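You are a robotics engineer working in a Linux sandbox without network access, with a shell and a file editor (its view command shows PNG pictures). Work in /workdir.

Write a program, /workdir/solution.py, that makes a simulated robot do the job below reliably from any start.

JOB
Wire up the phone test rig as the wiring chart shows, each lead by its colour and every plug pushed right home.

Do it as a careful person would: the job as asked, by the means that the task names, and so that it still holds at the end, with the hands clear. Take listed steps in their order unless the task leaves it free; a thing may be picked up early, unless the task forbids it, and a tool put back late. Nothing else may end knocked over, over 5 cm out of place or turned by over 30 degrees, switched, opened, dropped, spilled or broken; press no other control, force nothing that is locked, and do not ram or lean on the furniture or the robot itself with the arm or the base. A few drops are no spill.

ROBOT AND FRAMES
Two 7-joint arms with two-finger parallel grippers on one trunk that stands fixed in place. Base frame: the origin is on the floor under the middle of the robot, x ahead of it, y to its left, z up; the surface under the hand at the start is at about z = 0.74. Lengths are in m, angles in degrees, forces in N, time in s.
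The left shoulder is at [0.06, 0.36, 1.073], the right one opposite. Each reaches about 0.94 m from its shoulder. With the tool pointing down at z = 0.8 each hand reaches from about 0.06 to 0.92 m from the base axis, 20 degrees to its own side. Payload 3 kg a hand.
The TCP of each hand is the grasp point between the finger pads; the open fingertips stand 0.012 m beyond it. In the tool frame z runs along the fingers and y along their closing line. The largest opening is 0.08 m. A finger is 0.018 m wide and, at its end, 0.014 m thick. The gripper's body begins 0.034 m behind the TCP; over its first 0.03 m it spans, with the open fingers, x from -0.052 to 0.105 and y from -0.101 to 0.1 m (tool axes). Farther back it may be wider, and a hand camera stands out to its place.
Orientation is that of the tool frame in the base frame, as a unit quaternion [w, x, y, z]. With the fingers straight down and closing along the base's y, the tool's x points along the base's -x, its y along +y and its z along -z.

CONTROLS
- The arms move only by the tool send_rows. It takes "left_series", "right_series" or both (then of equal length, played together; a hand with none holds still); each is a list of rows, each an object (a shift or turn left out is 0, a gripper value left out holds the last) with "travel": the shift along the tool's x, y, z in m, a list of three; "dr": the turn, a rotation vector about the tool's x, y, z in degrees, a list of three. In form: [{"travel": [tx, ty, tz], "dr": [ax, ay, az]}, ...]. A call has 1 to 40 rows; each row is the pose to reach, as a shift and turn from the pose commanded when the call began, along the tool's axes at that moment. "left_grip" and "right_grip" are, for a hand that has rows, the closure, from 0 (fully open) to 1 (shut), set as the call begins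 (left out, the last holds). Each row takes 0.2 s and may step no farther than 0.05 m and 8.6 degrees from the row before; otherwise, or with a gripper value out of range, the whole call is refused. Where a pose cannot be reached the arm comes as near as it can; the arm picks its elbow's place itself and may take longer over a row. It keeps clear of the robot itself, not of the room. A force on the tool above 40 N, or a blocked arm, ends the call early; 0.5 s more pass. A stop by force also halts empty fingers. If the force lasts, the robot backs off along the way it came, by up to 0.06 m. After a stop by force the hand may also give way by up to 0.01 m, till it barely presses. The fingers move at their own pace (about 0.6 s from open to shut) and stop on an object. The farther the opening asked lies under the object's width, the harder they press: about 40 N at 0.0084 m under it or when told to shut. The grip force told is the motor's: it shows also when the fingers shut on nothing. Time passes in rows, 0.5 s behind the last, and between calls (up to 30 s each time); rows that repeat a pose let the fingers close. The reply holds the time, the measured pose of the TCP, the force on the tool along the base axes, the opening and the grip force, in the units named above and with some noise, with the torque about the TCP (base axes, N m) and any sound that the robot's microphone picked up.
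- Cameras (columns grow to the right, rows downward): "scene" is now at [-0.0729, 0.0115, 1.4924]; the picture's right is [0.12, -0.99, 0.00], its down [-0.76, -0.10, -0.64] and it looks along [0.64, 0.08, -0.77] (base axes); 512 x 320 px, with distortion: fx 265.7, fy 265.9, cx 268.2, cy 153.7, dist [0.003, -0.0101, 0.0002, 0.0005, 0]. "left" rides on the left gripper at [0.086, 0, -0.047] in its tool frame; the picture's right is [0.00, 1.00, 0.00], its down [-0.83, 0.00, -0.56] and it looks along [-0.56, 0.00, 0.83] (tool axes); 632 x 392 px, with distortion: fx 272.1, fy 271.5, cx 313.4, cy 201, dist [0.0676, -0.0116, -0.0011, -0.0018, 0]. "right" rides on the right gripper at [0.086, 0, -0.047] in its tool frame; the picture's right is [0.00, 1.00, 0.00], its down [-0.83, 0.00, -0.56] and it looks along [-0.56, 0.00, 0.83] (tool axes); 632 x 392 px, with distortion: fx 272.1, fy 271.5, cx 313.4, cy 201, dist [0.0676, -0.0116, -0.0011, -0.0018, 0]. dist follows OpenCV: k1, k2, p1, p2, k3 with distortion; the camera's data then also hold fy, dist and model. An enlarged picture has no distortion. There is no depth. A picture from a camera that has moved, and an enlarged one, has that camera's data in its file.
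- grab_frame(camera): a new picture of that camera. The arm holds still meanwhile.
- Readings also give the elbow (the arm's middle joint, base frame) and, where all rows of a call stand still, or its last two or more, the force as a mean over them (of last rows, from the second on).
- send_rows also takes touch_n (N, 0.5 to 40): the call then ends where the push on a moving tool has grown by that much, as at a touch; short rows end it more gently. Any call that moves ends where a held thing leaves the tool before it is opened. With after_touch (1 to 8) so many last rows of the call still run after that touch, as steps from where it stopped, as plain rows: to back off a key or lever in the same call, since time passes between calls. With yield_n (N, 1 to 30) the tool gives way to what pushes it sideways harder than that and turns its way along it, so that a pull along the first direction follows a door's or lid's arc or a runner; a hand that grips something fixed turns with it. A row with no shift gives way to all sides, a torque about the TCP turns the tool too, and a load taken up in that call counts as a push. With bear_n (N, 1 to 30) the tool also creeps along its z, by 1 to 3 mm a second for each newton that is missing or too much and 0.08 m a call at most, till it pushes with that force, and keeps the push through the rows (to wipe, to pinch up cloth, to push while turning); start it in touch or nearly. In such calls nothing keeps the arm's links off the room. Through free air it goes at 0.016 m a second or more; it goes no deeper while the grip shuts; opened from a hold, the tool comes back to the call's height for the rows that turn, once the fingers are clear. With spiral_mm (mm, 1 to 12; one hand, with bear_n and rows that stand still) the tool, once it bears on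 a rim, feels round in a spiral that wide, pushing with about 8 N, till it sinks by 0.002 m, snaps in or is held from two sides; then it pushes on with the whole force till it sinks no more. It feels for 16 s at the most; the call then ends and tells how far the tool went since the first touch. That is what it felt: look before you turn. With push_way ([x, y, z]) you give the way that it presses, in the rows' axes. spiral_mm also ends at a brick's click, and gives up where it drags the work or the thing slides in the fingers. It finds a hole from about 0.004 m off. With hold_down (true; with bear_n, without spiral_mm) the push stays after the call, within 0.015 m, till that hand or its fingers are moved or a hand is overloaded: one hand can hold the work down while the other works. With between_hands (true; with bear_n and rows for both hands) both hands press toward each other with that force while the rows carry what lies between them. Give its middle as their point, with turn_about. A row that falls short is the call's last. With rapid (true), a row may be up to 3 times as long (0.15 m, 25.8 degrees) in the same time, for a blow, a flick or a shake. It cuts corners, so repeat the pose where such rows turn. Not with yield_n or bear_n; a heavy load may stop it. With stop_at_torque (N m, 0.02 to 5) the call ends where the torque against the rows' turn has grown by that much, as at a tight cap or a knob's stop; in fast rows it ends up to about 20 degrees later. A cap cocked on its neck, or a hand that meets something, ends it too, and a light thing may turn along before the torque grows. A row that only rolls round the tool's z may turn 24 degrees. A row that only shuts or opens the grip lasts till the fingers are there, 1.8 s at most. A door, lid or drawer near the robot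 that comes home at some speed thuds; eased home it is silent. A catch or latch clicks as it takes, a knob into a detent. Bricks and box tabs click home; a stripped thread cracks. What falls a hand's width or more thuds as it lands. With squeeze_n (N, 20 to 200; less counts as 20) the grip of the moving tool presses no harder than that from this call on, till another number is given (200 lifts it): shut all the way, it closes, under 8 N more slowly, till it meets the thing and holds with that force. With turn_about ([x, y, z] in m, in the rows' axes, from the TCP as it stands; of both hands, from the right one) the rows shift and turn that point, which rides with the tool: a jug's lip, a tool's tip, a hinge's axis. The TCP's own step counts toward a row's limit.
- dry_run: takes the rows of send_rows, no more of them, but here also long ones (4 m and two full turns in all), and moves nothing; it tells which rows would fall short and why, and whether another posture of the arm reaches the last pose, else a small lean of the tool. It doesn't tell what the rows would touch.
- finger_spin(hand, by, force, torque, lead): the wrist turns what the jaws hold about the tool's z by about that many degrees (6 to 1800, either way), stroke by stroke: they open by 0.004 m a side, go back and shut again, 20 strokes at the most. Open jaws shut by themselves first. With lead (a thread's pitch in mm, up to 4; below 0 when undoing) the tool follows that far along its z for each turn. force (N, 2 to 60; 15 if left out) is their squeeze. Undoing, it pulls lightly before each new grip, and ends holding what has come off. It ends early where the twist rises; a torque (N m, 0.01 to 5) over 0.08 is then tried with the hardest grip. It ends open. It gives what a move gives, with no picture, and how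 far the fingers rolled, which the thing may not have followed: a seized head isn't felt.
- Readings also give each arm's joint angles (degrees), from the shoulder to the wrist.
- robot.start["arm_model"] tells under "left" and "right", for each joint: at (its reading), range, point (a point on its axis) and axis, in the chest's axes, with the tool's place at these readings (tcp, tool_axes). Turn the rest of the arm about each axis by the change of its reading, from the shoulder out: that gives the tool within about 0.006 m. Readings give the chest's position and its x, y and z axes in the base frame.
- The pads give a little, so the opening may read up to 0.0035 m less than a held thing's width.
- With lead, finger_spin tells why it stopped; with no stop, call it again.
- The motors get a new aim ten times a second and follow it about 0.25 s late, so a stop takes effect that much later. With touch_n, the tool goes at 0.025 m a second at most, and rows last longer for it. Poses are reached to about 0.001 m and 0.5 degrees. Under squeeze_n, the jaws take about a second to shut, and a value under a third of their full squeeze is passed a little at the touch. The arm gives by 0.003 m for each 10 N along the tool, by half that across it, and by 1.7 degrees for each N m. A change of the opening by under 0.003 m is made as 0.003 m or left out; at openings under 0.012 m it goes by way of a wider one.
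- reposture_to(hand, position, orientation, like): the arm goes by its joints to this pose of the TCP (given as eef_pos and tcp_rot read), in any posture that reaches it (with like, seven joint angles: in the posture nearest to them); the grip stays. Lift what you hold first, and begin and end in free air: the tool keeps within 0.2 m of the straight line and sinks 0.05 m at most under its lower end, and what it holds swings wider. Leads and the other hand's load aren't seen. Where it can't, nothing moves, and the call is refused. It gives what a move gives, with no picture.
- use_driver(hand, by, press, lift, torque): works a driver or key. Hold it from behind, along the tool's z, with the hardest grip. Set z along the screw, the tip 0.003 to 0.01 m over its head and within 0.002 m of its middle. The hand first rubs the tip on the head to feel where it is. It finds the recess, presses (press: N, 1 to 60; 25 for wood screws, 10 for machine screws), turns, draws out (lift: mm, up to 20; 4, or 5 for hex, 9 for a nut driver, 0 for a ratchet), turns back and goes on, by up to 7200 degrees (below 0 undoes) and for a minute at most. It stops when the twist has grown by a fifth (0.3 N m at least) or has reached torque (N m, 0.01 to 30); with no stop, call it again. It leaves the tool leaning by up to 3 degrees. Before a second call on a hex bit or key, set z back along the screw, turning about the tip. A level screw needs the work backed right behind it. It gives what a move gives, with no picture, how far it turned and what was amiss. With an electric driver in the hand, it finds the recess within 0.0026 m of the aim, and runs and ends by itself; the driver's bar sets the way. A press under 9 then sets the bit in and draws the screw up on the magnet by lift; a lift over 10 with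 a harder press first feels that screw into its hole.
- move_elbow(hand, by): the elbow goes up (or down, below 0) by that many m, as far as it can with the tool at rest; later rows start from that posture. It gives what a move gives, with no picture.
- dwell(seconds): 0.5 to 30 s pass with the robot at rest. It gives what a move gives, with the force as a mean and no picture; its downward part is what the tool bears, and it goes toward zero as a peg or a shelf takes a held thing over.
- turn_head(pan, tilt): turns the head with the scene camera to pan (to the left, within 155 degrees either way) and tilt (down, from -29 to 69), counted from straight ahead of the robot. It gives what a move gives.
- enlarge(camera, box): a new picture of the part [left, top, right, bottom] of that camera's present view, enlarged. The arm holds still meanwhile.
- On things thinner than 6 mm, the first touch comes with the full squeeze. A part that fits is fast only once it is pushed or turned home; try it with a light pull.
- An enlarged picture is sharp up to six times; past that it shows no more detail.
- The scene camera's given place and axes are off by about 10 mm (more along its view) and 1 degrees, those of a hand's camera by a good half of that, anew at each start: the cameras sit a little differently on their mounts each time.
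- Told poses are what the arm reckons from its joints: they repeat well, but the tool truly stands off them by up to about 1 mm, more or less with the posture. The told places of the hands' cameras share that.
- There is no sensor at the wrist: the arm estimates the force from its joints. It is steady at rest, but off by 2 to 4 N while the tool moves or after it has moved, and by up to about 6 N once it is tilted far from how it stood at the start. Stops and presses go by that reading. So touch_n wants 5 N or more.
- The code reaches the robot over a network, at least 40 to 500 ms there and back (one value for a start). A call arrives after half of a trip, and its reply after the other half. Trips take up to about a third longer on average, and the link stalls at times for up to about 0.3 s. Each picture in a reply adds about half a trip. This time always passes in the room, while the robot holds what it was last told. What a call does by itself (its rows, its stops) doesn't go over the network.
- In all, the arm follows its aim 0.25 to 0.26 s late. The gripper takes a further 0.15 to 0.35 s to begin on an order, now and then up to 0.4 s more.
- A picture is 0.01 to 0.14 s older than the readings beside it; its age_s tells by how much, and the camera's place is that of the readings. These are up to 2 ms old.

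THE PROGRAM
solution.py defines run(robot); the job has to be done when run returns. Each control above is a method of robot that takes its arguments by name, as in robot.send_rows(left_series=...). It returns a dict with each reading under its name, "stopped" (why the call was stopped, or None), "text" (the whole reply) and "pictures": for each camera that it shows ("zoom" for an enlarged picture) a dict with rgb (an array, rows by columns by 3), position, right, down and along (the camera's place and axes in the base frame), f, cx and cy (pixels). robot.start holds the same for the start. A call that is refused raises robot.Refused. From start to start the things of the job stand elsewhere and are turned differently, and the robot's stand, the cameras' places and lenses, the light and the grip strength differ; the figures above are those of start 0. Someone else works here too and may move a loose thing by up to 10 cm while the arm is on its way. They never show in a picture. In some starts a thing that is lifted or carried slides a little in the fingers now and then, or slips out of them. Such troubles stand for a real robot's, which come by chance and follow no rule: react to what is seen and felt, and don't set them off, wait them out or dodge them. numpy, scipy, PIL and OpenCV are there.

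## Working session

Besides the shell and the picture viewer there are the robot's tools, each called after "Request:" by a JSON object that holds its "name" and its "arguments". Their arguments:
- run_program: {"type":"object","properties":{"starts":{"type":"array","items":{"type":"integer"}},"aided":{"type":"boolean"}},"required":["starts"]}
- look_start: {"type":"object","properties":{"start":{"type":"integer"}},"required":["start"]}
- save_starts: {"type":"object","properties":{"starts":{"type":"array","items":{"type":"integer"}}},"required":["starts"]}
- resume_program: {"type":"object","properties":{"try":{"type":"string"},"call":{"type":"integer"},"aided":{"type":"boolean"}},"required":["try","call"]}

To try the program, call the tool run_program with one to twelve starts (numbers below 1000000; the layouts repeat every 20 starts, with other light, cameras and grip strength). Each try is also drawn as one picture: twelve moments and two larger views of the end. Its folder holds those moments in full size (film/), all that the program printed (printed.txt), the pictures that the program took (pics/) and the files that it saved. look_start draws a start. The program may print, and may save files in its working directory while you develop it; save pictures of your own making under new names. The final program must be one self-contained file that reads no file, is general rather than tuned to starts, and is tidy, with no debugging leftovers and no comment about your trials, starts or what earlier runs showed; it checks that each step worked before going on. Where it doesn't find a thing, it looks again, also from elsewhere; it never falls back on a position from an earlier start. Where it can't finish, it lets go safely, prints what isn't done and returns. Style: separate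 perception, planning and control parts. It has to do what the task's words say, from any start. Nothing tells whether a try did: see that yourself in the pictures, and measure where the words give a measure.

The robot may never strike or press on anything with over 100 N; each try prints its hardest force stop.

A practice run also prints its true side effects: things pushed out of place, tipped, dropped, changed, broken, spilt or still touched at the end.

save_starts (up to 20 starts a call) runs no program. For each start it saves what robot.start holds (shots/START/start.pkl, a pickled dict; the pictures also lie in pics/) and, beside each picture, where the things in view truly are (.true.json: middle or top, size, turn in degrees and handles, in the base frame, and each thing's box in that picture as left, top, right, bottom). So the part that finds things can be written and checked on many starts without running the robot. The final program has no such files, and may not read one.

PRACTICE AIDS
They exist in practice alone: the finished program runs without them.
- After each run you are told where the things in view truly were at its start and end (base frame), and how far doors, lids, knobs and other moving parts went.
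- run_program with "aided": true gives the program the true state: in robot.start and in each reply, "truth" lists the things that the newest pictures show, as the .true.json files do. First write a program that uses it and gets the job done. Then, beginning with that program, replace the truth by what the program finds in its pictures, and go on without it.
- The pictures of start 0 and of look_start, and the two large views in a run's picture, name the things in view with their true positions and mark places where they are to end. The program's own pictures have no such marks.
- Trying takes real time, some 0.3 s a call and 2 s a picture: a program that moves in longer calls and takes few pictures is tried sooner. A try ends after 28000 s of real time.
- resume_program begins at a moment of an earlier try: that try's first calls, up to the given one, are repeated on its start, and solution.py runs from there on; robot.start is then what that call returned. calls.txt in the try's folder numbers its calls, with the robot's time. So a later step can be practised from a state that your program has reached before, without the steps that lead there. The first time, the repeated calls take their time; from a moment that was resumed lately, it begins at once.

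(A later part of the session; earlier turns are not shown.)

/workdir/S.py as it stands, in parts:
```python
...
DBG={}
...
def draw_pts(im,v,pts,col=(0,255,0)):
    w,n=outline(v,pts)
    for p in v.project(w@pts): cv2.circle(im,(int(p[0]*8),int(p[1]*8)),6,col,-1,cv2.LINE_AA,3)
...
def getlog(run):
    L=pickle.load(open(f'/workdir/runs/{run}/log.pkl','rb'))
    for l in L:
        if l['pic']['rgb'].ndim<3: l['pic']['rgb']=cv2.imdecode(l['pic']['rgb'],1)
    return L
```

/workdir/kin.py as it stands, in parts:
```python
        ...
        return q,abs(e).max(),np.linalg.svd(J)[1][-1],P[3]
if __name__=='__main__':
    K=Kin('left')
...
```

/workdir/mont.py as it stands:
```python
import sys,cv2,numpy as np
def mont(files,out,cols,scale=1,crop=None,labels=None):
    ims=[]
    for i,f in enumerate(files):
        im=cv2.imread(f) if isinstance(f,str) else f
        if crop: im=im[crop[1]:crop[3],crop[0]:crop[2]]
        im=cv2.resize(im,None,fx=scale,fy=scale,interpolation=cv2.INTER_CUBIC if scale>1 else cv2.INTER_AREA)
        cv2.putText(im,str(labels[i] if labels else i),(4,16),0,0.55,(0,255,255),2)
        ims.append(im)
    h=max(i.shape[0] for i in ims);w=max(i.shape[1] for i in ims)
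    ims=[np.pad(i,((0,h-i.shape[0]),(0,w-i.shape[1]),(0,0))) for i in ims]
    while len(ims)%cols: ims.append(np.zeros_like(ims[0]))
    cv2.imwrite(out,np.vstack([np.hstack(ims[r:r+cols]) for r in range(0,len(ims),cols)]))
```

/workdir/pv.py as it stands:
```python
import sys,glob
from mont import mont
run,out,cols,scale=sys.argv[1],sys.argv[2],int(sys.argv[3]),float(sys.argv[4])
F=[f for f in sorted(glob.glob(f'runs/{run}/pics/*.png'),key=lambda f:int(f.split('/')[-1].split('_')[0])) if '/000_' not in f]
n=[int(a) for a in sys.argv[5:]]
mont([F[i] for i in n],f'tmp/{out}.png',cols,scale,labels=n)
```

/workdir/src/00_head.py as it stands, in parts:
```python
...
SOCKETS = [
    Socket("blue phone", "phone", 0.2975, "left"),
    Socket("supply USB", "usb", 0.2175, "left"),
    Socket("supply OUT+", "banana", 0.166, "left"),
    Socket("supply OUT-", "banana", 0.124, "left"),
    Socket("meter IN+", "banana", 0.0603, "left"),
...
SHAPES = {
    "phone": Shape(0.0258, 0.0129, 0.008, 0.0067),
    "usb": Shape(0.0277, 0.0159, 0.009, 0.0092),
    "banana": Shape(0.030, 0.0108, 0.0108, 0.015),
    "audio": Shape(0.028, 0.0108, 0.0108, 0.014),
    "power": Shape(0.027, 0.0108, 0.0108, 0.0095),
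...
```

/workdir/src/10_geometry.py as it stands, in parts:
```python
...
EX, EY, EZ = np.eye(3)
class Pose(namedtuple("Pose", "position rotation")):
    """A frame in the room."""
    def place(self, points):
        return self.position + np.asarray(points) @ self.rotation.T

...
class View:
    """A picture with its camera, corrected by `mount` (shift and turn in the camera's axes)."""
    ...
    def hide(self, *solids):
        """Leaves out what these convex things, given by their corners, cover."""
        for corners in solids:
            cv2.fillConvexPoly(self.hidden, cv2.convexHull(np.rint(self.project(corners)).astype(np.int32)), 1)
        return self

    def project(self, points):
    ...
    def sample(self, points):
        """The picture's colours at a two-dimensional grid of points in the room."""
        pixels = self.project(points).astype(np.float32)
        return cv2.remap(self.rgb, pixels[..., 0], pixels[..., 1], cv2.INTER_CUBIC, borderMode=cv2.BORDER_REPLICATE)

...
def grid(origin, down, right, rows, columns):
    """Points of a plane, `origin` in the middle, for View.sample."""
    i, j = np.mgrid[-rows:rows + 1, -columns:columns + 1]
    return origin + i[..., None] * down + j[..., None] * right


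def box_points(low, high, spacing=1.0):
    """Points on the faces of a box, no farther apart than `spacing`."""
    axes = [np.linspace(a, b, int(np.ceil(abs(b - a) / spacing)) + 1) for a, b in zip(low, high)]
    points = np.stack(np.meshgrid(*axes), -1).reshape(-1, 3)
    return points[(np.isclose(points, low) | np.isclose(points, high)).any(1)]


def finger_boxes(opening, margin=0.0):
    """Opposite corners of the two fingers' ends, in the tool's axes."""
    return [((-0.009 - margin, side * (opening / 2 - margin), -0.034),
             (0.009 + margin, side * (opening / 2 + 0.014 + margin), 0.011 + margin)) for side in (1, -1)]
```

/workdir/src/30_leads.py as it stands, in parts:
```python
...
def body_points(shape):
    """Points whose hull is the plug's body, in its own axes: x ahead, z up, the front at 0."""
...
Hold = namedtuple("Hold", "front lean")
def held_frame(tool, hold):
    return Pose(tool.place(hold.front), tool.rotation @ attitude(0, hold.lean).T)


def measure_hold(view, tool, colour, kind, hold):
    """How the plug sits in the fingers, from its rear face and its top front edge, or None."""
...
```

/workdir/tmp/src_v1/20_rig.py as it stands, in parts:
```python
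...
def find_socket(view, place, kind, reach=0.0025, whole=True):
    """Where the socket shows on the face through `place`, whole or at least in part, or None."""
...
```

View /workdir/tmp/a.png

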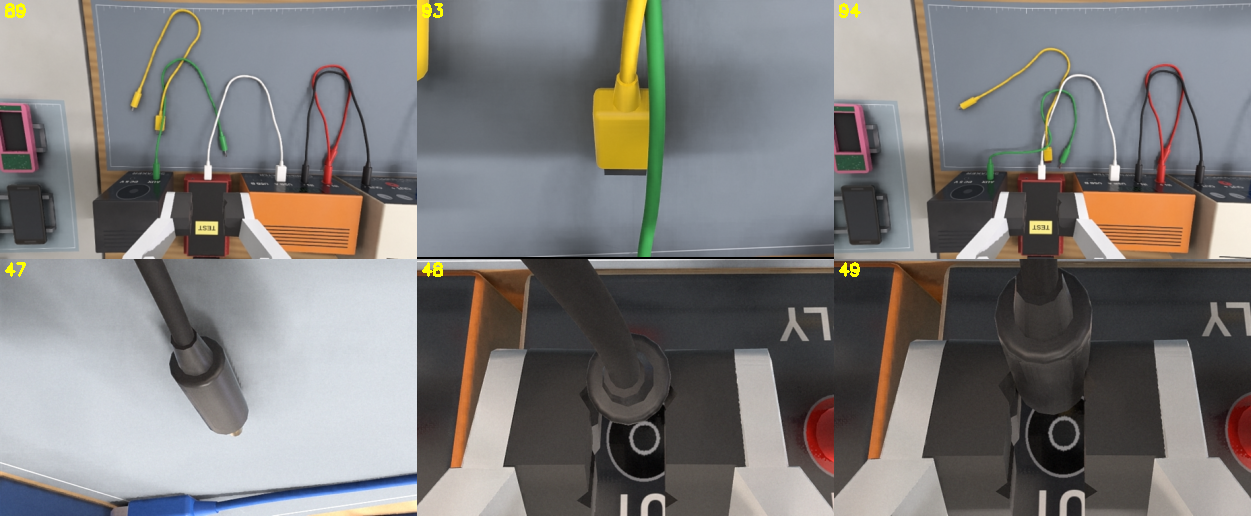

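```bash
cd /workdir && cat > hv.py <<'E'
from S import *
import sys,glob
def replay(l,draw=True):
    v=View(l['pic'],l['mount']); tool=Pose(*l['pose']); h0=Hold(*l['hold'])
    tr=[t for t in l['truth'] if 'plug' in t['name']]
    t=min(tr,key=lambda t:np.linalg.norm(np.array(t['centre'])-tool.place(h0.front))) if tr else None
    if t is not None and np.linalg.norm(np.array(t['centre'])-tool.place(h0.front))>0.035: t=None
    k=int(np.argmin(abs(l['sockets'][:,1]-tool.position[1]))); kind=SOCKETS[k].kind
    c='blue blue red black red black white yellow white green green yellow'.split()[k]
    DBG.clear(); h=measure_hold(v,tool,c,kind,h0); im=v.rgb[:,:,::-1].copy(); s=None
    if h:
        F=held_frame(tool,h); draw_pts(im,v,F.place(body_points(SHAPES[kind])))
        v.hide(*[tool.place(box_points(*b)) for b in finger_boxes(l['gap'],0.0008)],F.place(body_points(SHAPES[kind])*[1,1.1,1.1]))
        s=find_socket(v,l['sockets'][k],kind,0.003,whole=False)
        for p,col in ((l['sockets'][k],(255,0,0)),(s,(0,0,255))):
            if p is not None: cv2.drawMarker(im,tuple(int(a) for a in v.project(p)),col,0,14,1)
    return k,c,kind,h,t,s,im,tool
if __name__=='__main__':
    L=getlog(sys.argv[1]); ims=[]
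    for n in map(int,sys.argv[2:]):
        k,c,kind,h,t,s,im,tool=replay(L[n]); ims.append(im)
        sh=SHAPES[kind]
        print(n,k,c,{a:np.round(b,2) for a,b in DBG['hold'].items()},DBG.get('socket'))
        if h: F=held_frame(tool,h); print('   est centre',F.place([(sh.tip-sh.length-0.009)/2,0,0]),'pitch',np.degrees(np.arcsin(F.rotation[2,0])).round(1),'truth',t and (t['centre'],t['yaw'],t['tilt'],t['foot_top_z']))
    while len(ims)%2: ims.append(0*ims[0])
    cv2.imwrite('tmp/a.png',np.vstack([np.hstack(ims[i:i+2]) for i in range(0,len(ims),2)]))
E
python3 hv.py 010_start17 48 99; python3 pv.py 010_start1 b 2 1.0 91 216; python3 -c "
import cv2,numpy as np
a=cv2.imread('tmp/a.png');b=cv2.imread('tmp/b.png');cv2.imwrite('tmp/a.png',np.vstack([a,b]))"; grep -E ' hover' runs/010_start1/out.txt | tail -3; grep -E '^(9[5-7][0-9])s' runs/010_start1/out.txt | grep -E 'STEP|grip|plug|>>|post' | cut -c1-200 | head
```

```text
48 3 black {'shift': array([ 1.77, -0.42,  1.22]), 'q': np.float64(0.66), 'up': np.float64(1.35), 'pitch': np.float64(0.0), 'edge': np.float32(0.63)} {'score': 0.5638630390167236, 'shift': array([ 0.    ,  0.008 , -0.3021])}
   est centre [0.6093 0.0349 0.7689] pitch -0.1 truth ([0.608, 0.035, 0.768], -90.0, 87, [0.761, 0.775])
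99 3 black {'shift': array([ 2.82, -0.48,  0.87]), 'q': np.float64(0.65), 'up': np.float64(1.28), 'pitch': np.float64(-3.0), 'edge': np.float32(0.96)} {'score': 0.5754339098930359, 'shift': array([ 0.    , -0.0874, -0.3686])}
   est centre [0.61   0.0361 0.7684] pitch -2.8 truth ([0.61, 0.036, 0.769], -89.0, 87, [0.761, 0.776])
1038s c770 p245 hover d=[5.  2.5 0. ] yaw=-3.018 q=0.4252
1047s c778 p249 hover d=[6.3 3.2 0. ] yaw=-2.778 q=0.434
1056s c786 p253 hover d=[3.2 1.3 0. ] yaw=-0.9231 q=0.38
951s c698 p213 plug colour=white kind=phone at=[ 0.7093 -0.0841] yaw=-18.18 q=0.8355 coarse=0.8438
951s c698 p213 posture room=41 same=True
951s c698 p213 STEP k=8 shift=[ 0.5794 -0.1141  0.7553] grasp=((-1.183), (12.0), (0.045), (0.004), (0.019), (0.0), (44.6))
958s c701 p213 gripped gap=0.0013 force=[-1.   2.1  6.5] err=[0.7 1.9 3.1]
960s c702 p213   >> stopped=None heard=pop
968s c706 p213   >> stopped=stopped in row 3 (right hand): the force on the tool passed its limit at 59 N (the readings are from after the stop); the commanded pose is now the measured one heard=None
972s c712 p216 plug colour=white kind=phone at=[ 0.6619 -0.0976] yaw=26.59 q=0.8131 coarse=0.7589
972s c712 p216 posture room=42 same=True
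972s c712 p216 STEP k=8 shift=[ 0.6372 -0.0976  0.7544] grasp=((11.594), (0.0), (0.017), (0.013), (0.027), (0.0), (12.0))
975s c714 p217 MISHAP what=the white plug is no longer where it was
```

View /workdir/tmp/a.png

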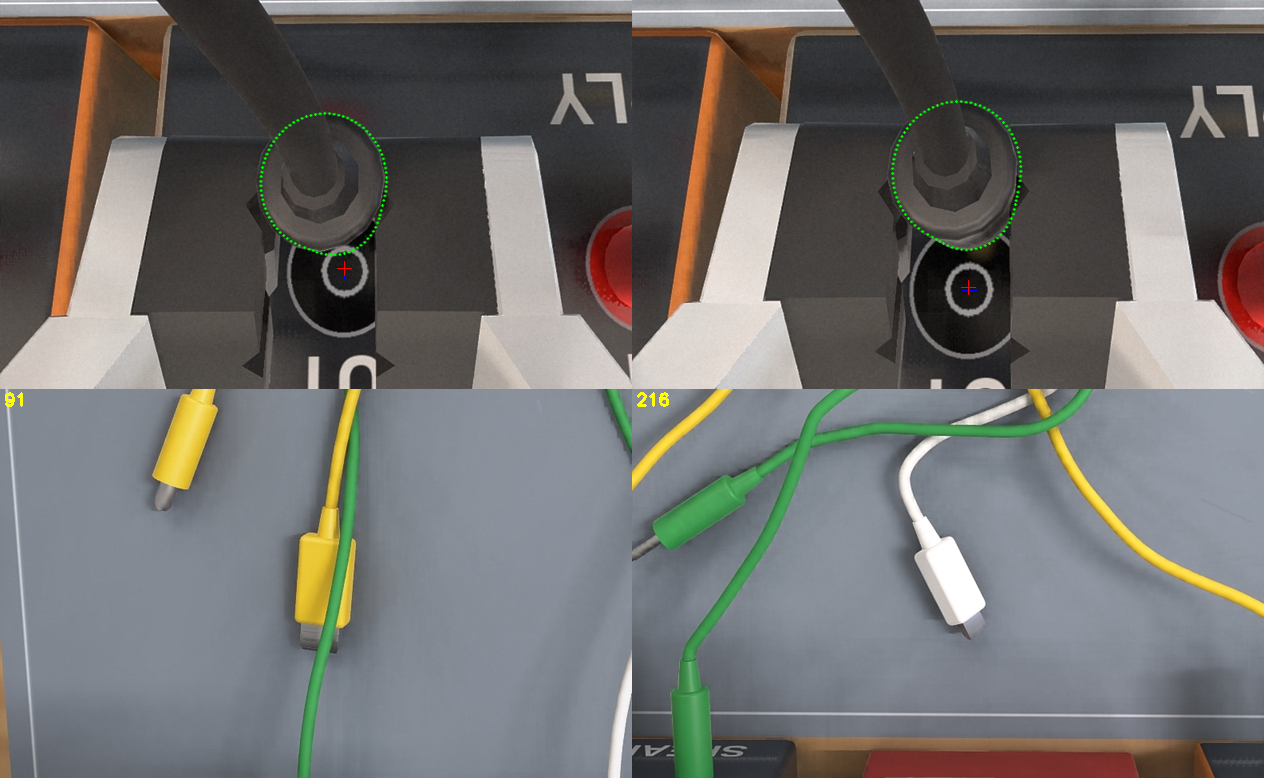

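```bash
cd /workdir && for s in 1 2 3 17; do echo $s $(grep ' seat ' runs/010_start$s/out.txt | head -14 | sed -E 's/.* p([0-9]+) seat colour=(..).* shift=\[ *([-0-9.e]+) +([-0-9.e]+) *\] q=(....).*/\1\2(\3,\5)/' | sed -E 's/([0-9]\.[0-9])[0-9]+,/\1,/'); done; python3 pv.py 010_start1 a 3 0.66 199 200 201 202 203 207
```

```text
1 198wh(0.3,0.85) 199ye(-0.0,0.84) 200wh(0.4,0.21) 201gr(-0.4,0.88) 202gr(0.6,0.85) 203ye(0.3,0.82) 204bl(0.8,0.78) 205bl(0.5,0.88) 206re(1.2,0.83) 207bl(1.3,0.82) 208re(1.4,0.83) 209bl(1.2,0.72) 212wh(0.4,0.20) 215wh(-10.8,0.17)
2 108wh(0.7,0.87) 109ye(-0.1,0.67) 110wh(0.8,0.87) 111gr(0.8,0.88) 112gr(1.3,0.83) 113ye(-0.1,0.78) 114bl(0.3,0.76) 115bl(0.3,0.88) 116re(0.8,0.83) 117bl(0.9,0.80) 118re(0.8,0.83) 119bl(0.7,0.74)
3 102wh(0.5,0.85) 103ye(-0.1,0.70) 104wh(0.7,0.82) 105gr(0.9,0.86) 106gr(1.0,0.88) 107ye(1.0,0.83) 108bl(1.0,0.83) 109bl(0.8,0.87) 110re(1.4,0.84) 111bl(1.4,0.82) 112re(1.3,0.84) 113bl(1.0,0.74)
17 114bl(0.9,0.77) 115bl(-0.7,0.88) 116re(1.4,0.83) 117bl(1.2,0.82) 118re(1.1,0.82) 119bl(0.8,0.71) 120wh(0.9,0.82) 121ye(0.9,0.82) 122wh(0.8,0.84) 123gr(0.9,0.83) 124gr(-0.3,0.85) 125ye(0.6,0.80)
```

View /workdir/tmp/a.png

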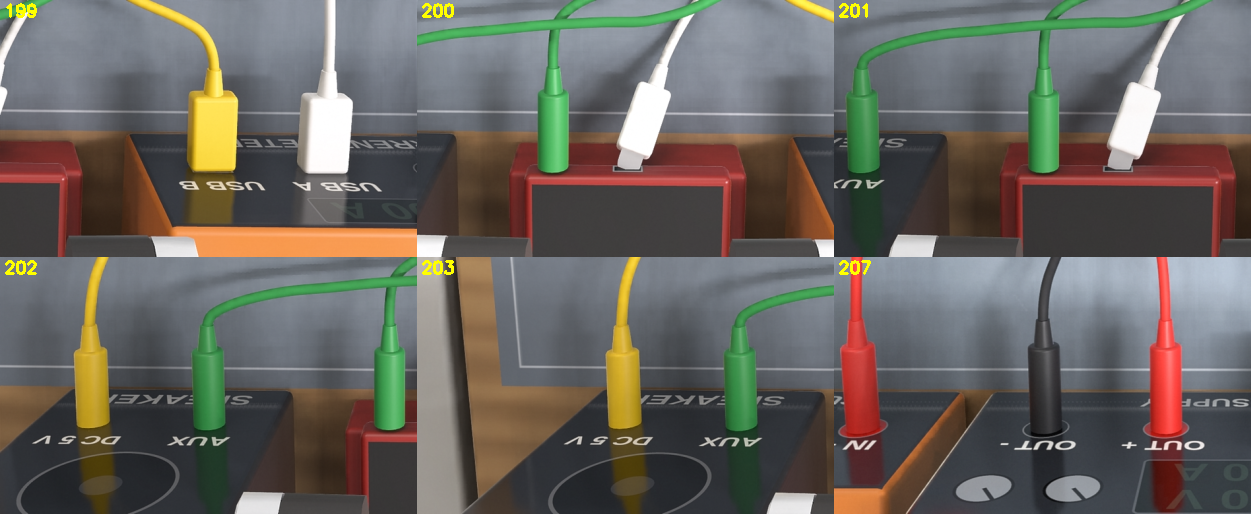

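```bash
cd /workdir && grep -H -E '>>' runs/010_*/out.txt | grep -v 'heard=snap' | sed 's/runs.010_//; s/(the readings.*one//' | cut -c1-170; python3 pv.py 010_start1 a 3 0.66 100 106 166 173 179 192; grep -E 'STEP' runs/010_start0/out.txt | sed -n '20,26p' | cut -c1-130; grep -n -B6 'limit' runs/010_start0/out.txt | grep -E 'STEP|grip|hold|tilt' | cut -c1-150 | head
```

```text
start0/out.txt:603s c487 p220   >> stopped=stopped in row 11 (right hand): the force on the tool passed its limit at 52 N 
start0/out.txt:615s c492 p220   >> stopped=stopped in row 3 (right hand): the force on the tool passed its limit at 52 N 
start0/out.txt:616s c493 p220   >> stopped=None heard=pop
start1/out.txt:353s c262 p93   >> stopped=stopped in row 7 (right hand): the force on the tool passed its limit at 47 N 
start1/out.txt:873s c634 p188   >> stopped=None heard=pop
start1/out.txt:960s c702 p213   >> stopped=None heard=pop
start1/out.txt:968s c706 p213   >> stopped=stopped in row 3 (right hand): the force on the tool passed its limit at 59 N 
534s c440 p207 STEP k=11 shift=None grasp=((-25.772), (28.0), (0.023), (0.011), (0.02), (3.0), (11.4))
563s c462 p214 STEP k=8 shift=None grasp=((-0.286), (28.0), (0.023), (0.013), (0.022), (0.0), (8.4))
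589s c482 p220 STEP k=7 shift=[ 0.4288 -0.1593  0.7553] grasp=((59.523), (12.0), (0.167), (0.004), (0.025), (26.0), (129.778))
616s c497 p224 STEP k=9 shift=None grasp=((124.191), (16.0), (0.018), (0.011), (0.02), (0.0), (16.679))
637s c515 p236 STEP k=4 shift=None grasp=((-9.138), (28.0), (0.023), (0.011), (0.02), (0.0), (8.4))
658s c533 p243 STEP k=4 shift=None grasp=((-13.708), (28.0), (0.023), (0.011), (0.02), (0.0), (8.4))
679s c551 p250 STEP k=0 shift=[0.5761 0.2648 0.7553] grasp=((8.541), (12.0), (0.077), (0.004), (0.013), (0.0), (40.6))
374-589s c482 p220 STEP k=7 shift=[ 0.4288 -0.1593  0.7553] grasp=((59.523), (12.0), (0.167), (0.004), (0.025), (26.0), (129.778))
375-599s c486 p220 gripped gap=0.0021 force=[ 3.3  0.4 -0.2] err=[ 0.3283 -0.6788  0.6735]
```

View /workdir/tmp/a.png

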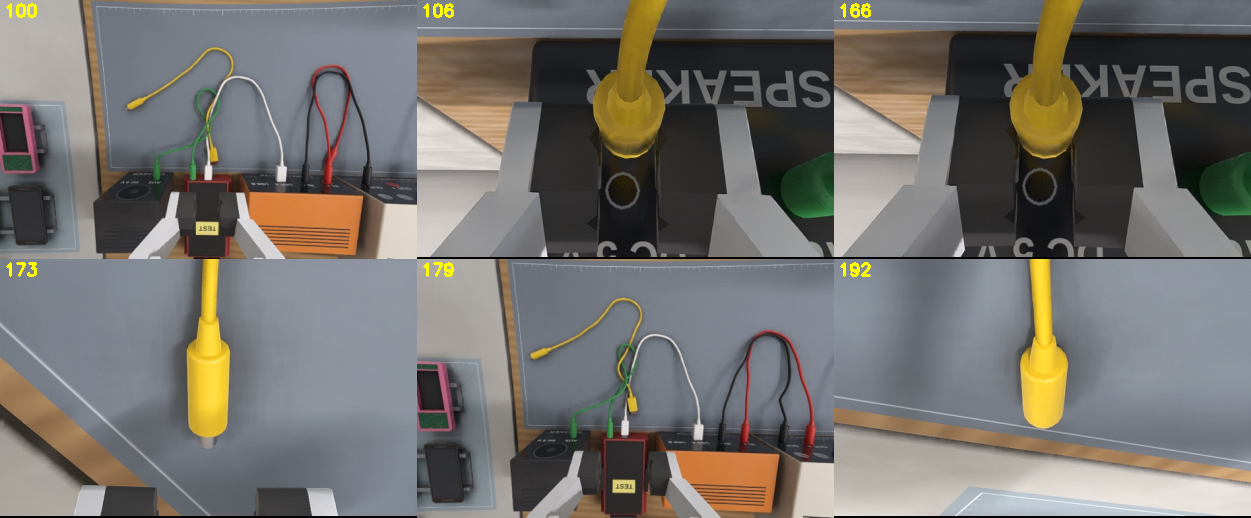

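```bash
cd /workdir && python3 - <<'E'
from S import *
ims=[]
for r,n in (('010_start2',109),('010_start17',121),('010_start3',103)):
    L=getlog(r); l=L[n]; v=View(l['pic'],l['mount']); p=l['sockets'][7]
    g=grid(p+[-0.02,0.02,0.0045],-0.0002*EX,-0.0002*EY,130,200); ims.append(v.sample(g)[:,:,::-1])
    print(r,[(i,[t['yaw'] for t in m['truth'] if t['name']=='yellow usb plug' and t['centre'][2]>0.77]) for i,m in enumerate(L) if m['tag']=='survey' and m['cam']=='right'])
cv2.imwrite('tmp/a.png',np.hstack(ims))
E
python3 ps.py 010_start3 7 11
```

```text
010_start2 [(7, []), (34, []), (43, [-90.0]), (51, [-89.0]), (58, [-88.0]), (64, [-88.0]), (69, [-88.0]), (102, [-88.0]), (104, [-87.0])]
010_start17 [(7, []), (54, []), (63, []), (71, []), (78, [-90.0]), (84, [-90.0]), (89, [-90.0]), (93, [-90.0])]
010_start3 [(7, []), (59, []), (68, []), (76, []), (83, []), (87, []), (93, [-90.0]), (98, [-89.0])]
316s c223 p80 k11 y-7 l28 w11 cl0 | p82 h(-1.3,0.5,0.1) q0.81 pi0.5 t6 -3.0:16 -0.3:16 1.3:22*
346s c244 p86 k7 SHIFT y-14 l0 w4 cl0
362s c255 p90 k7 y29 l16 w16 cl0 | p92 h(-1.2,0.8,-1.8) q0.64 pi4.5 t0 -5.2:11 -3.7:17 -0.2:17*
```

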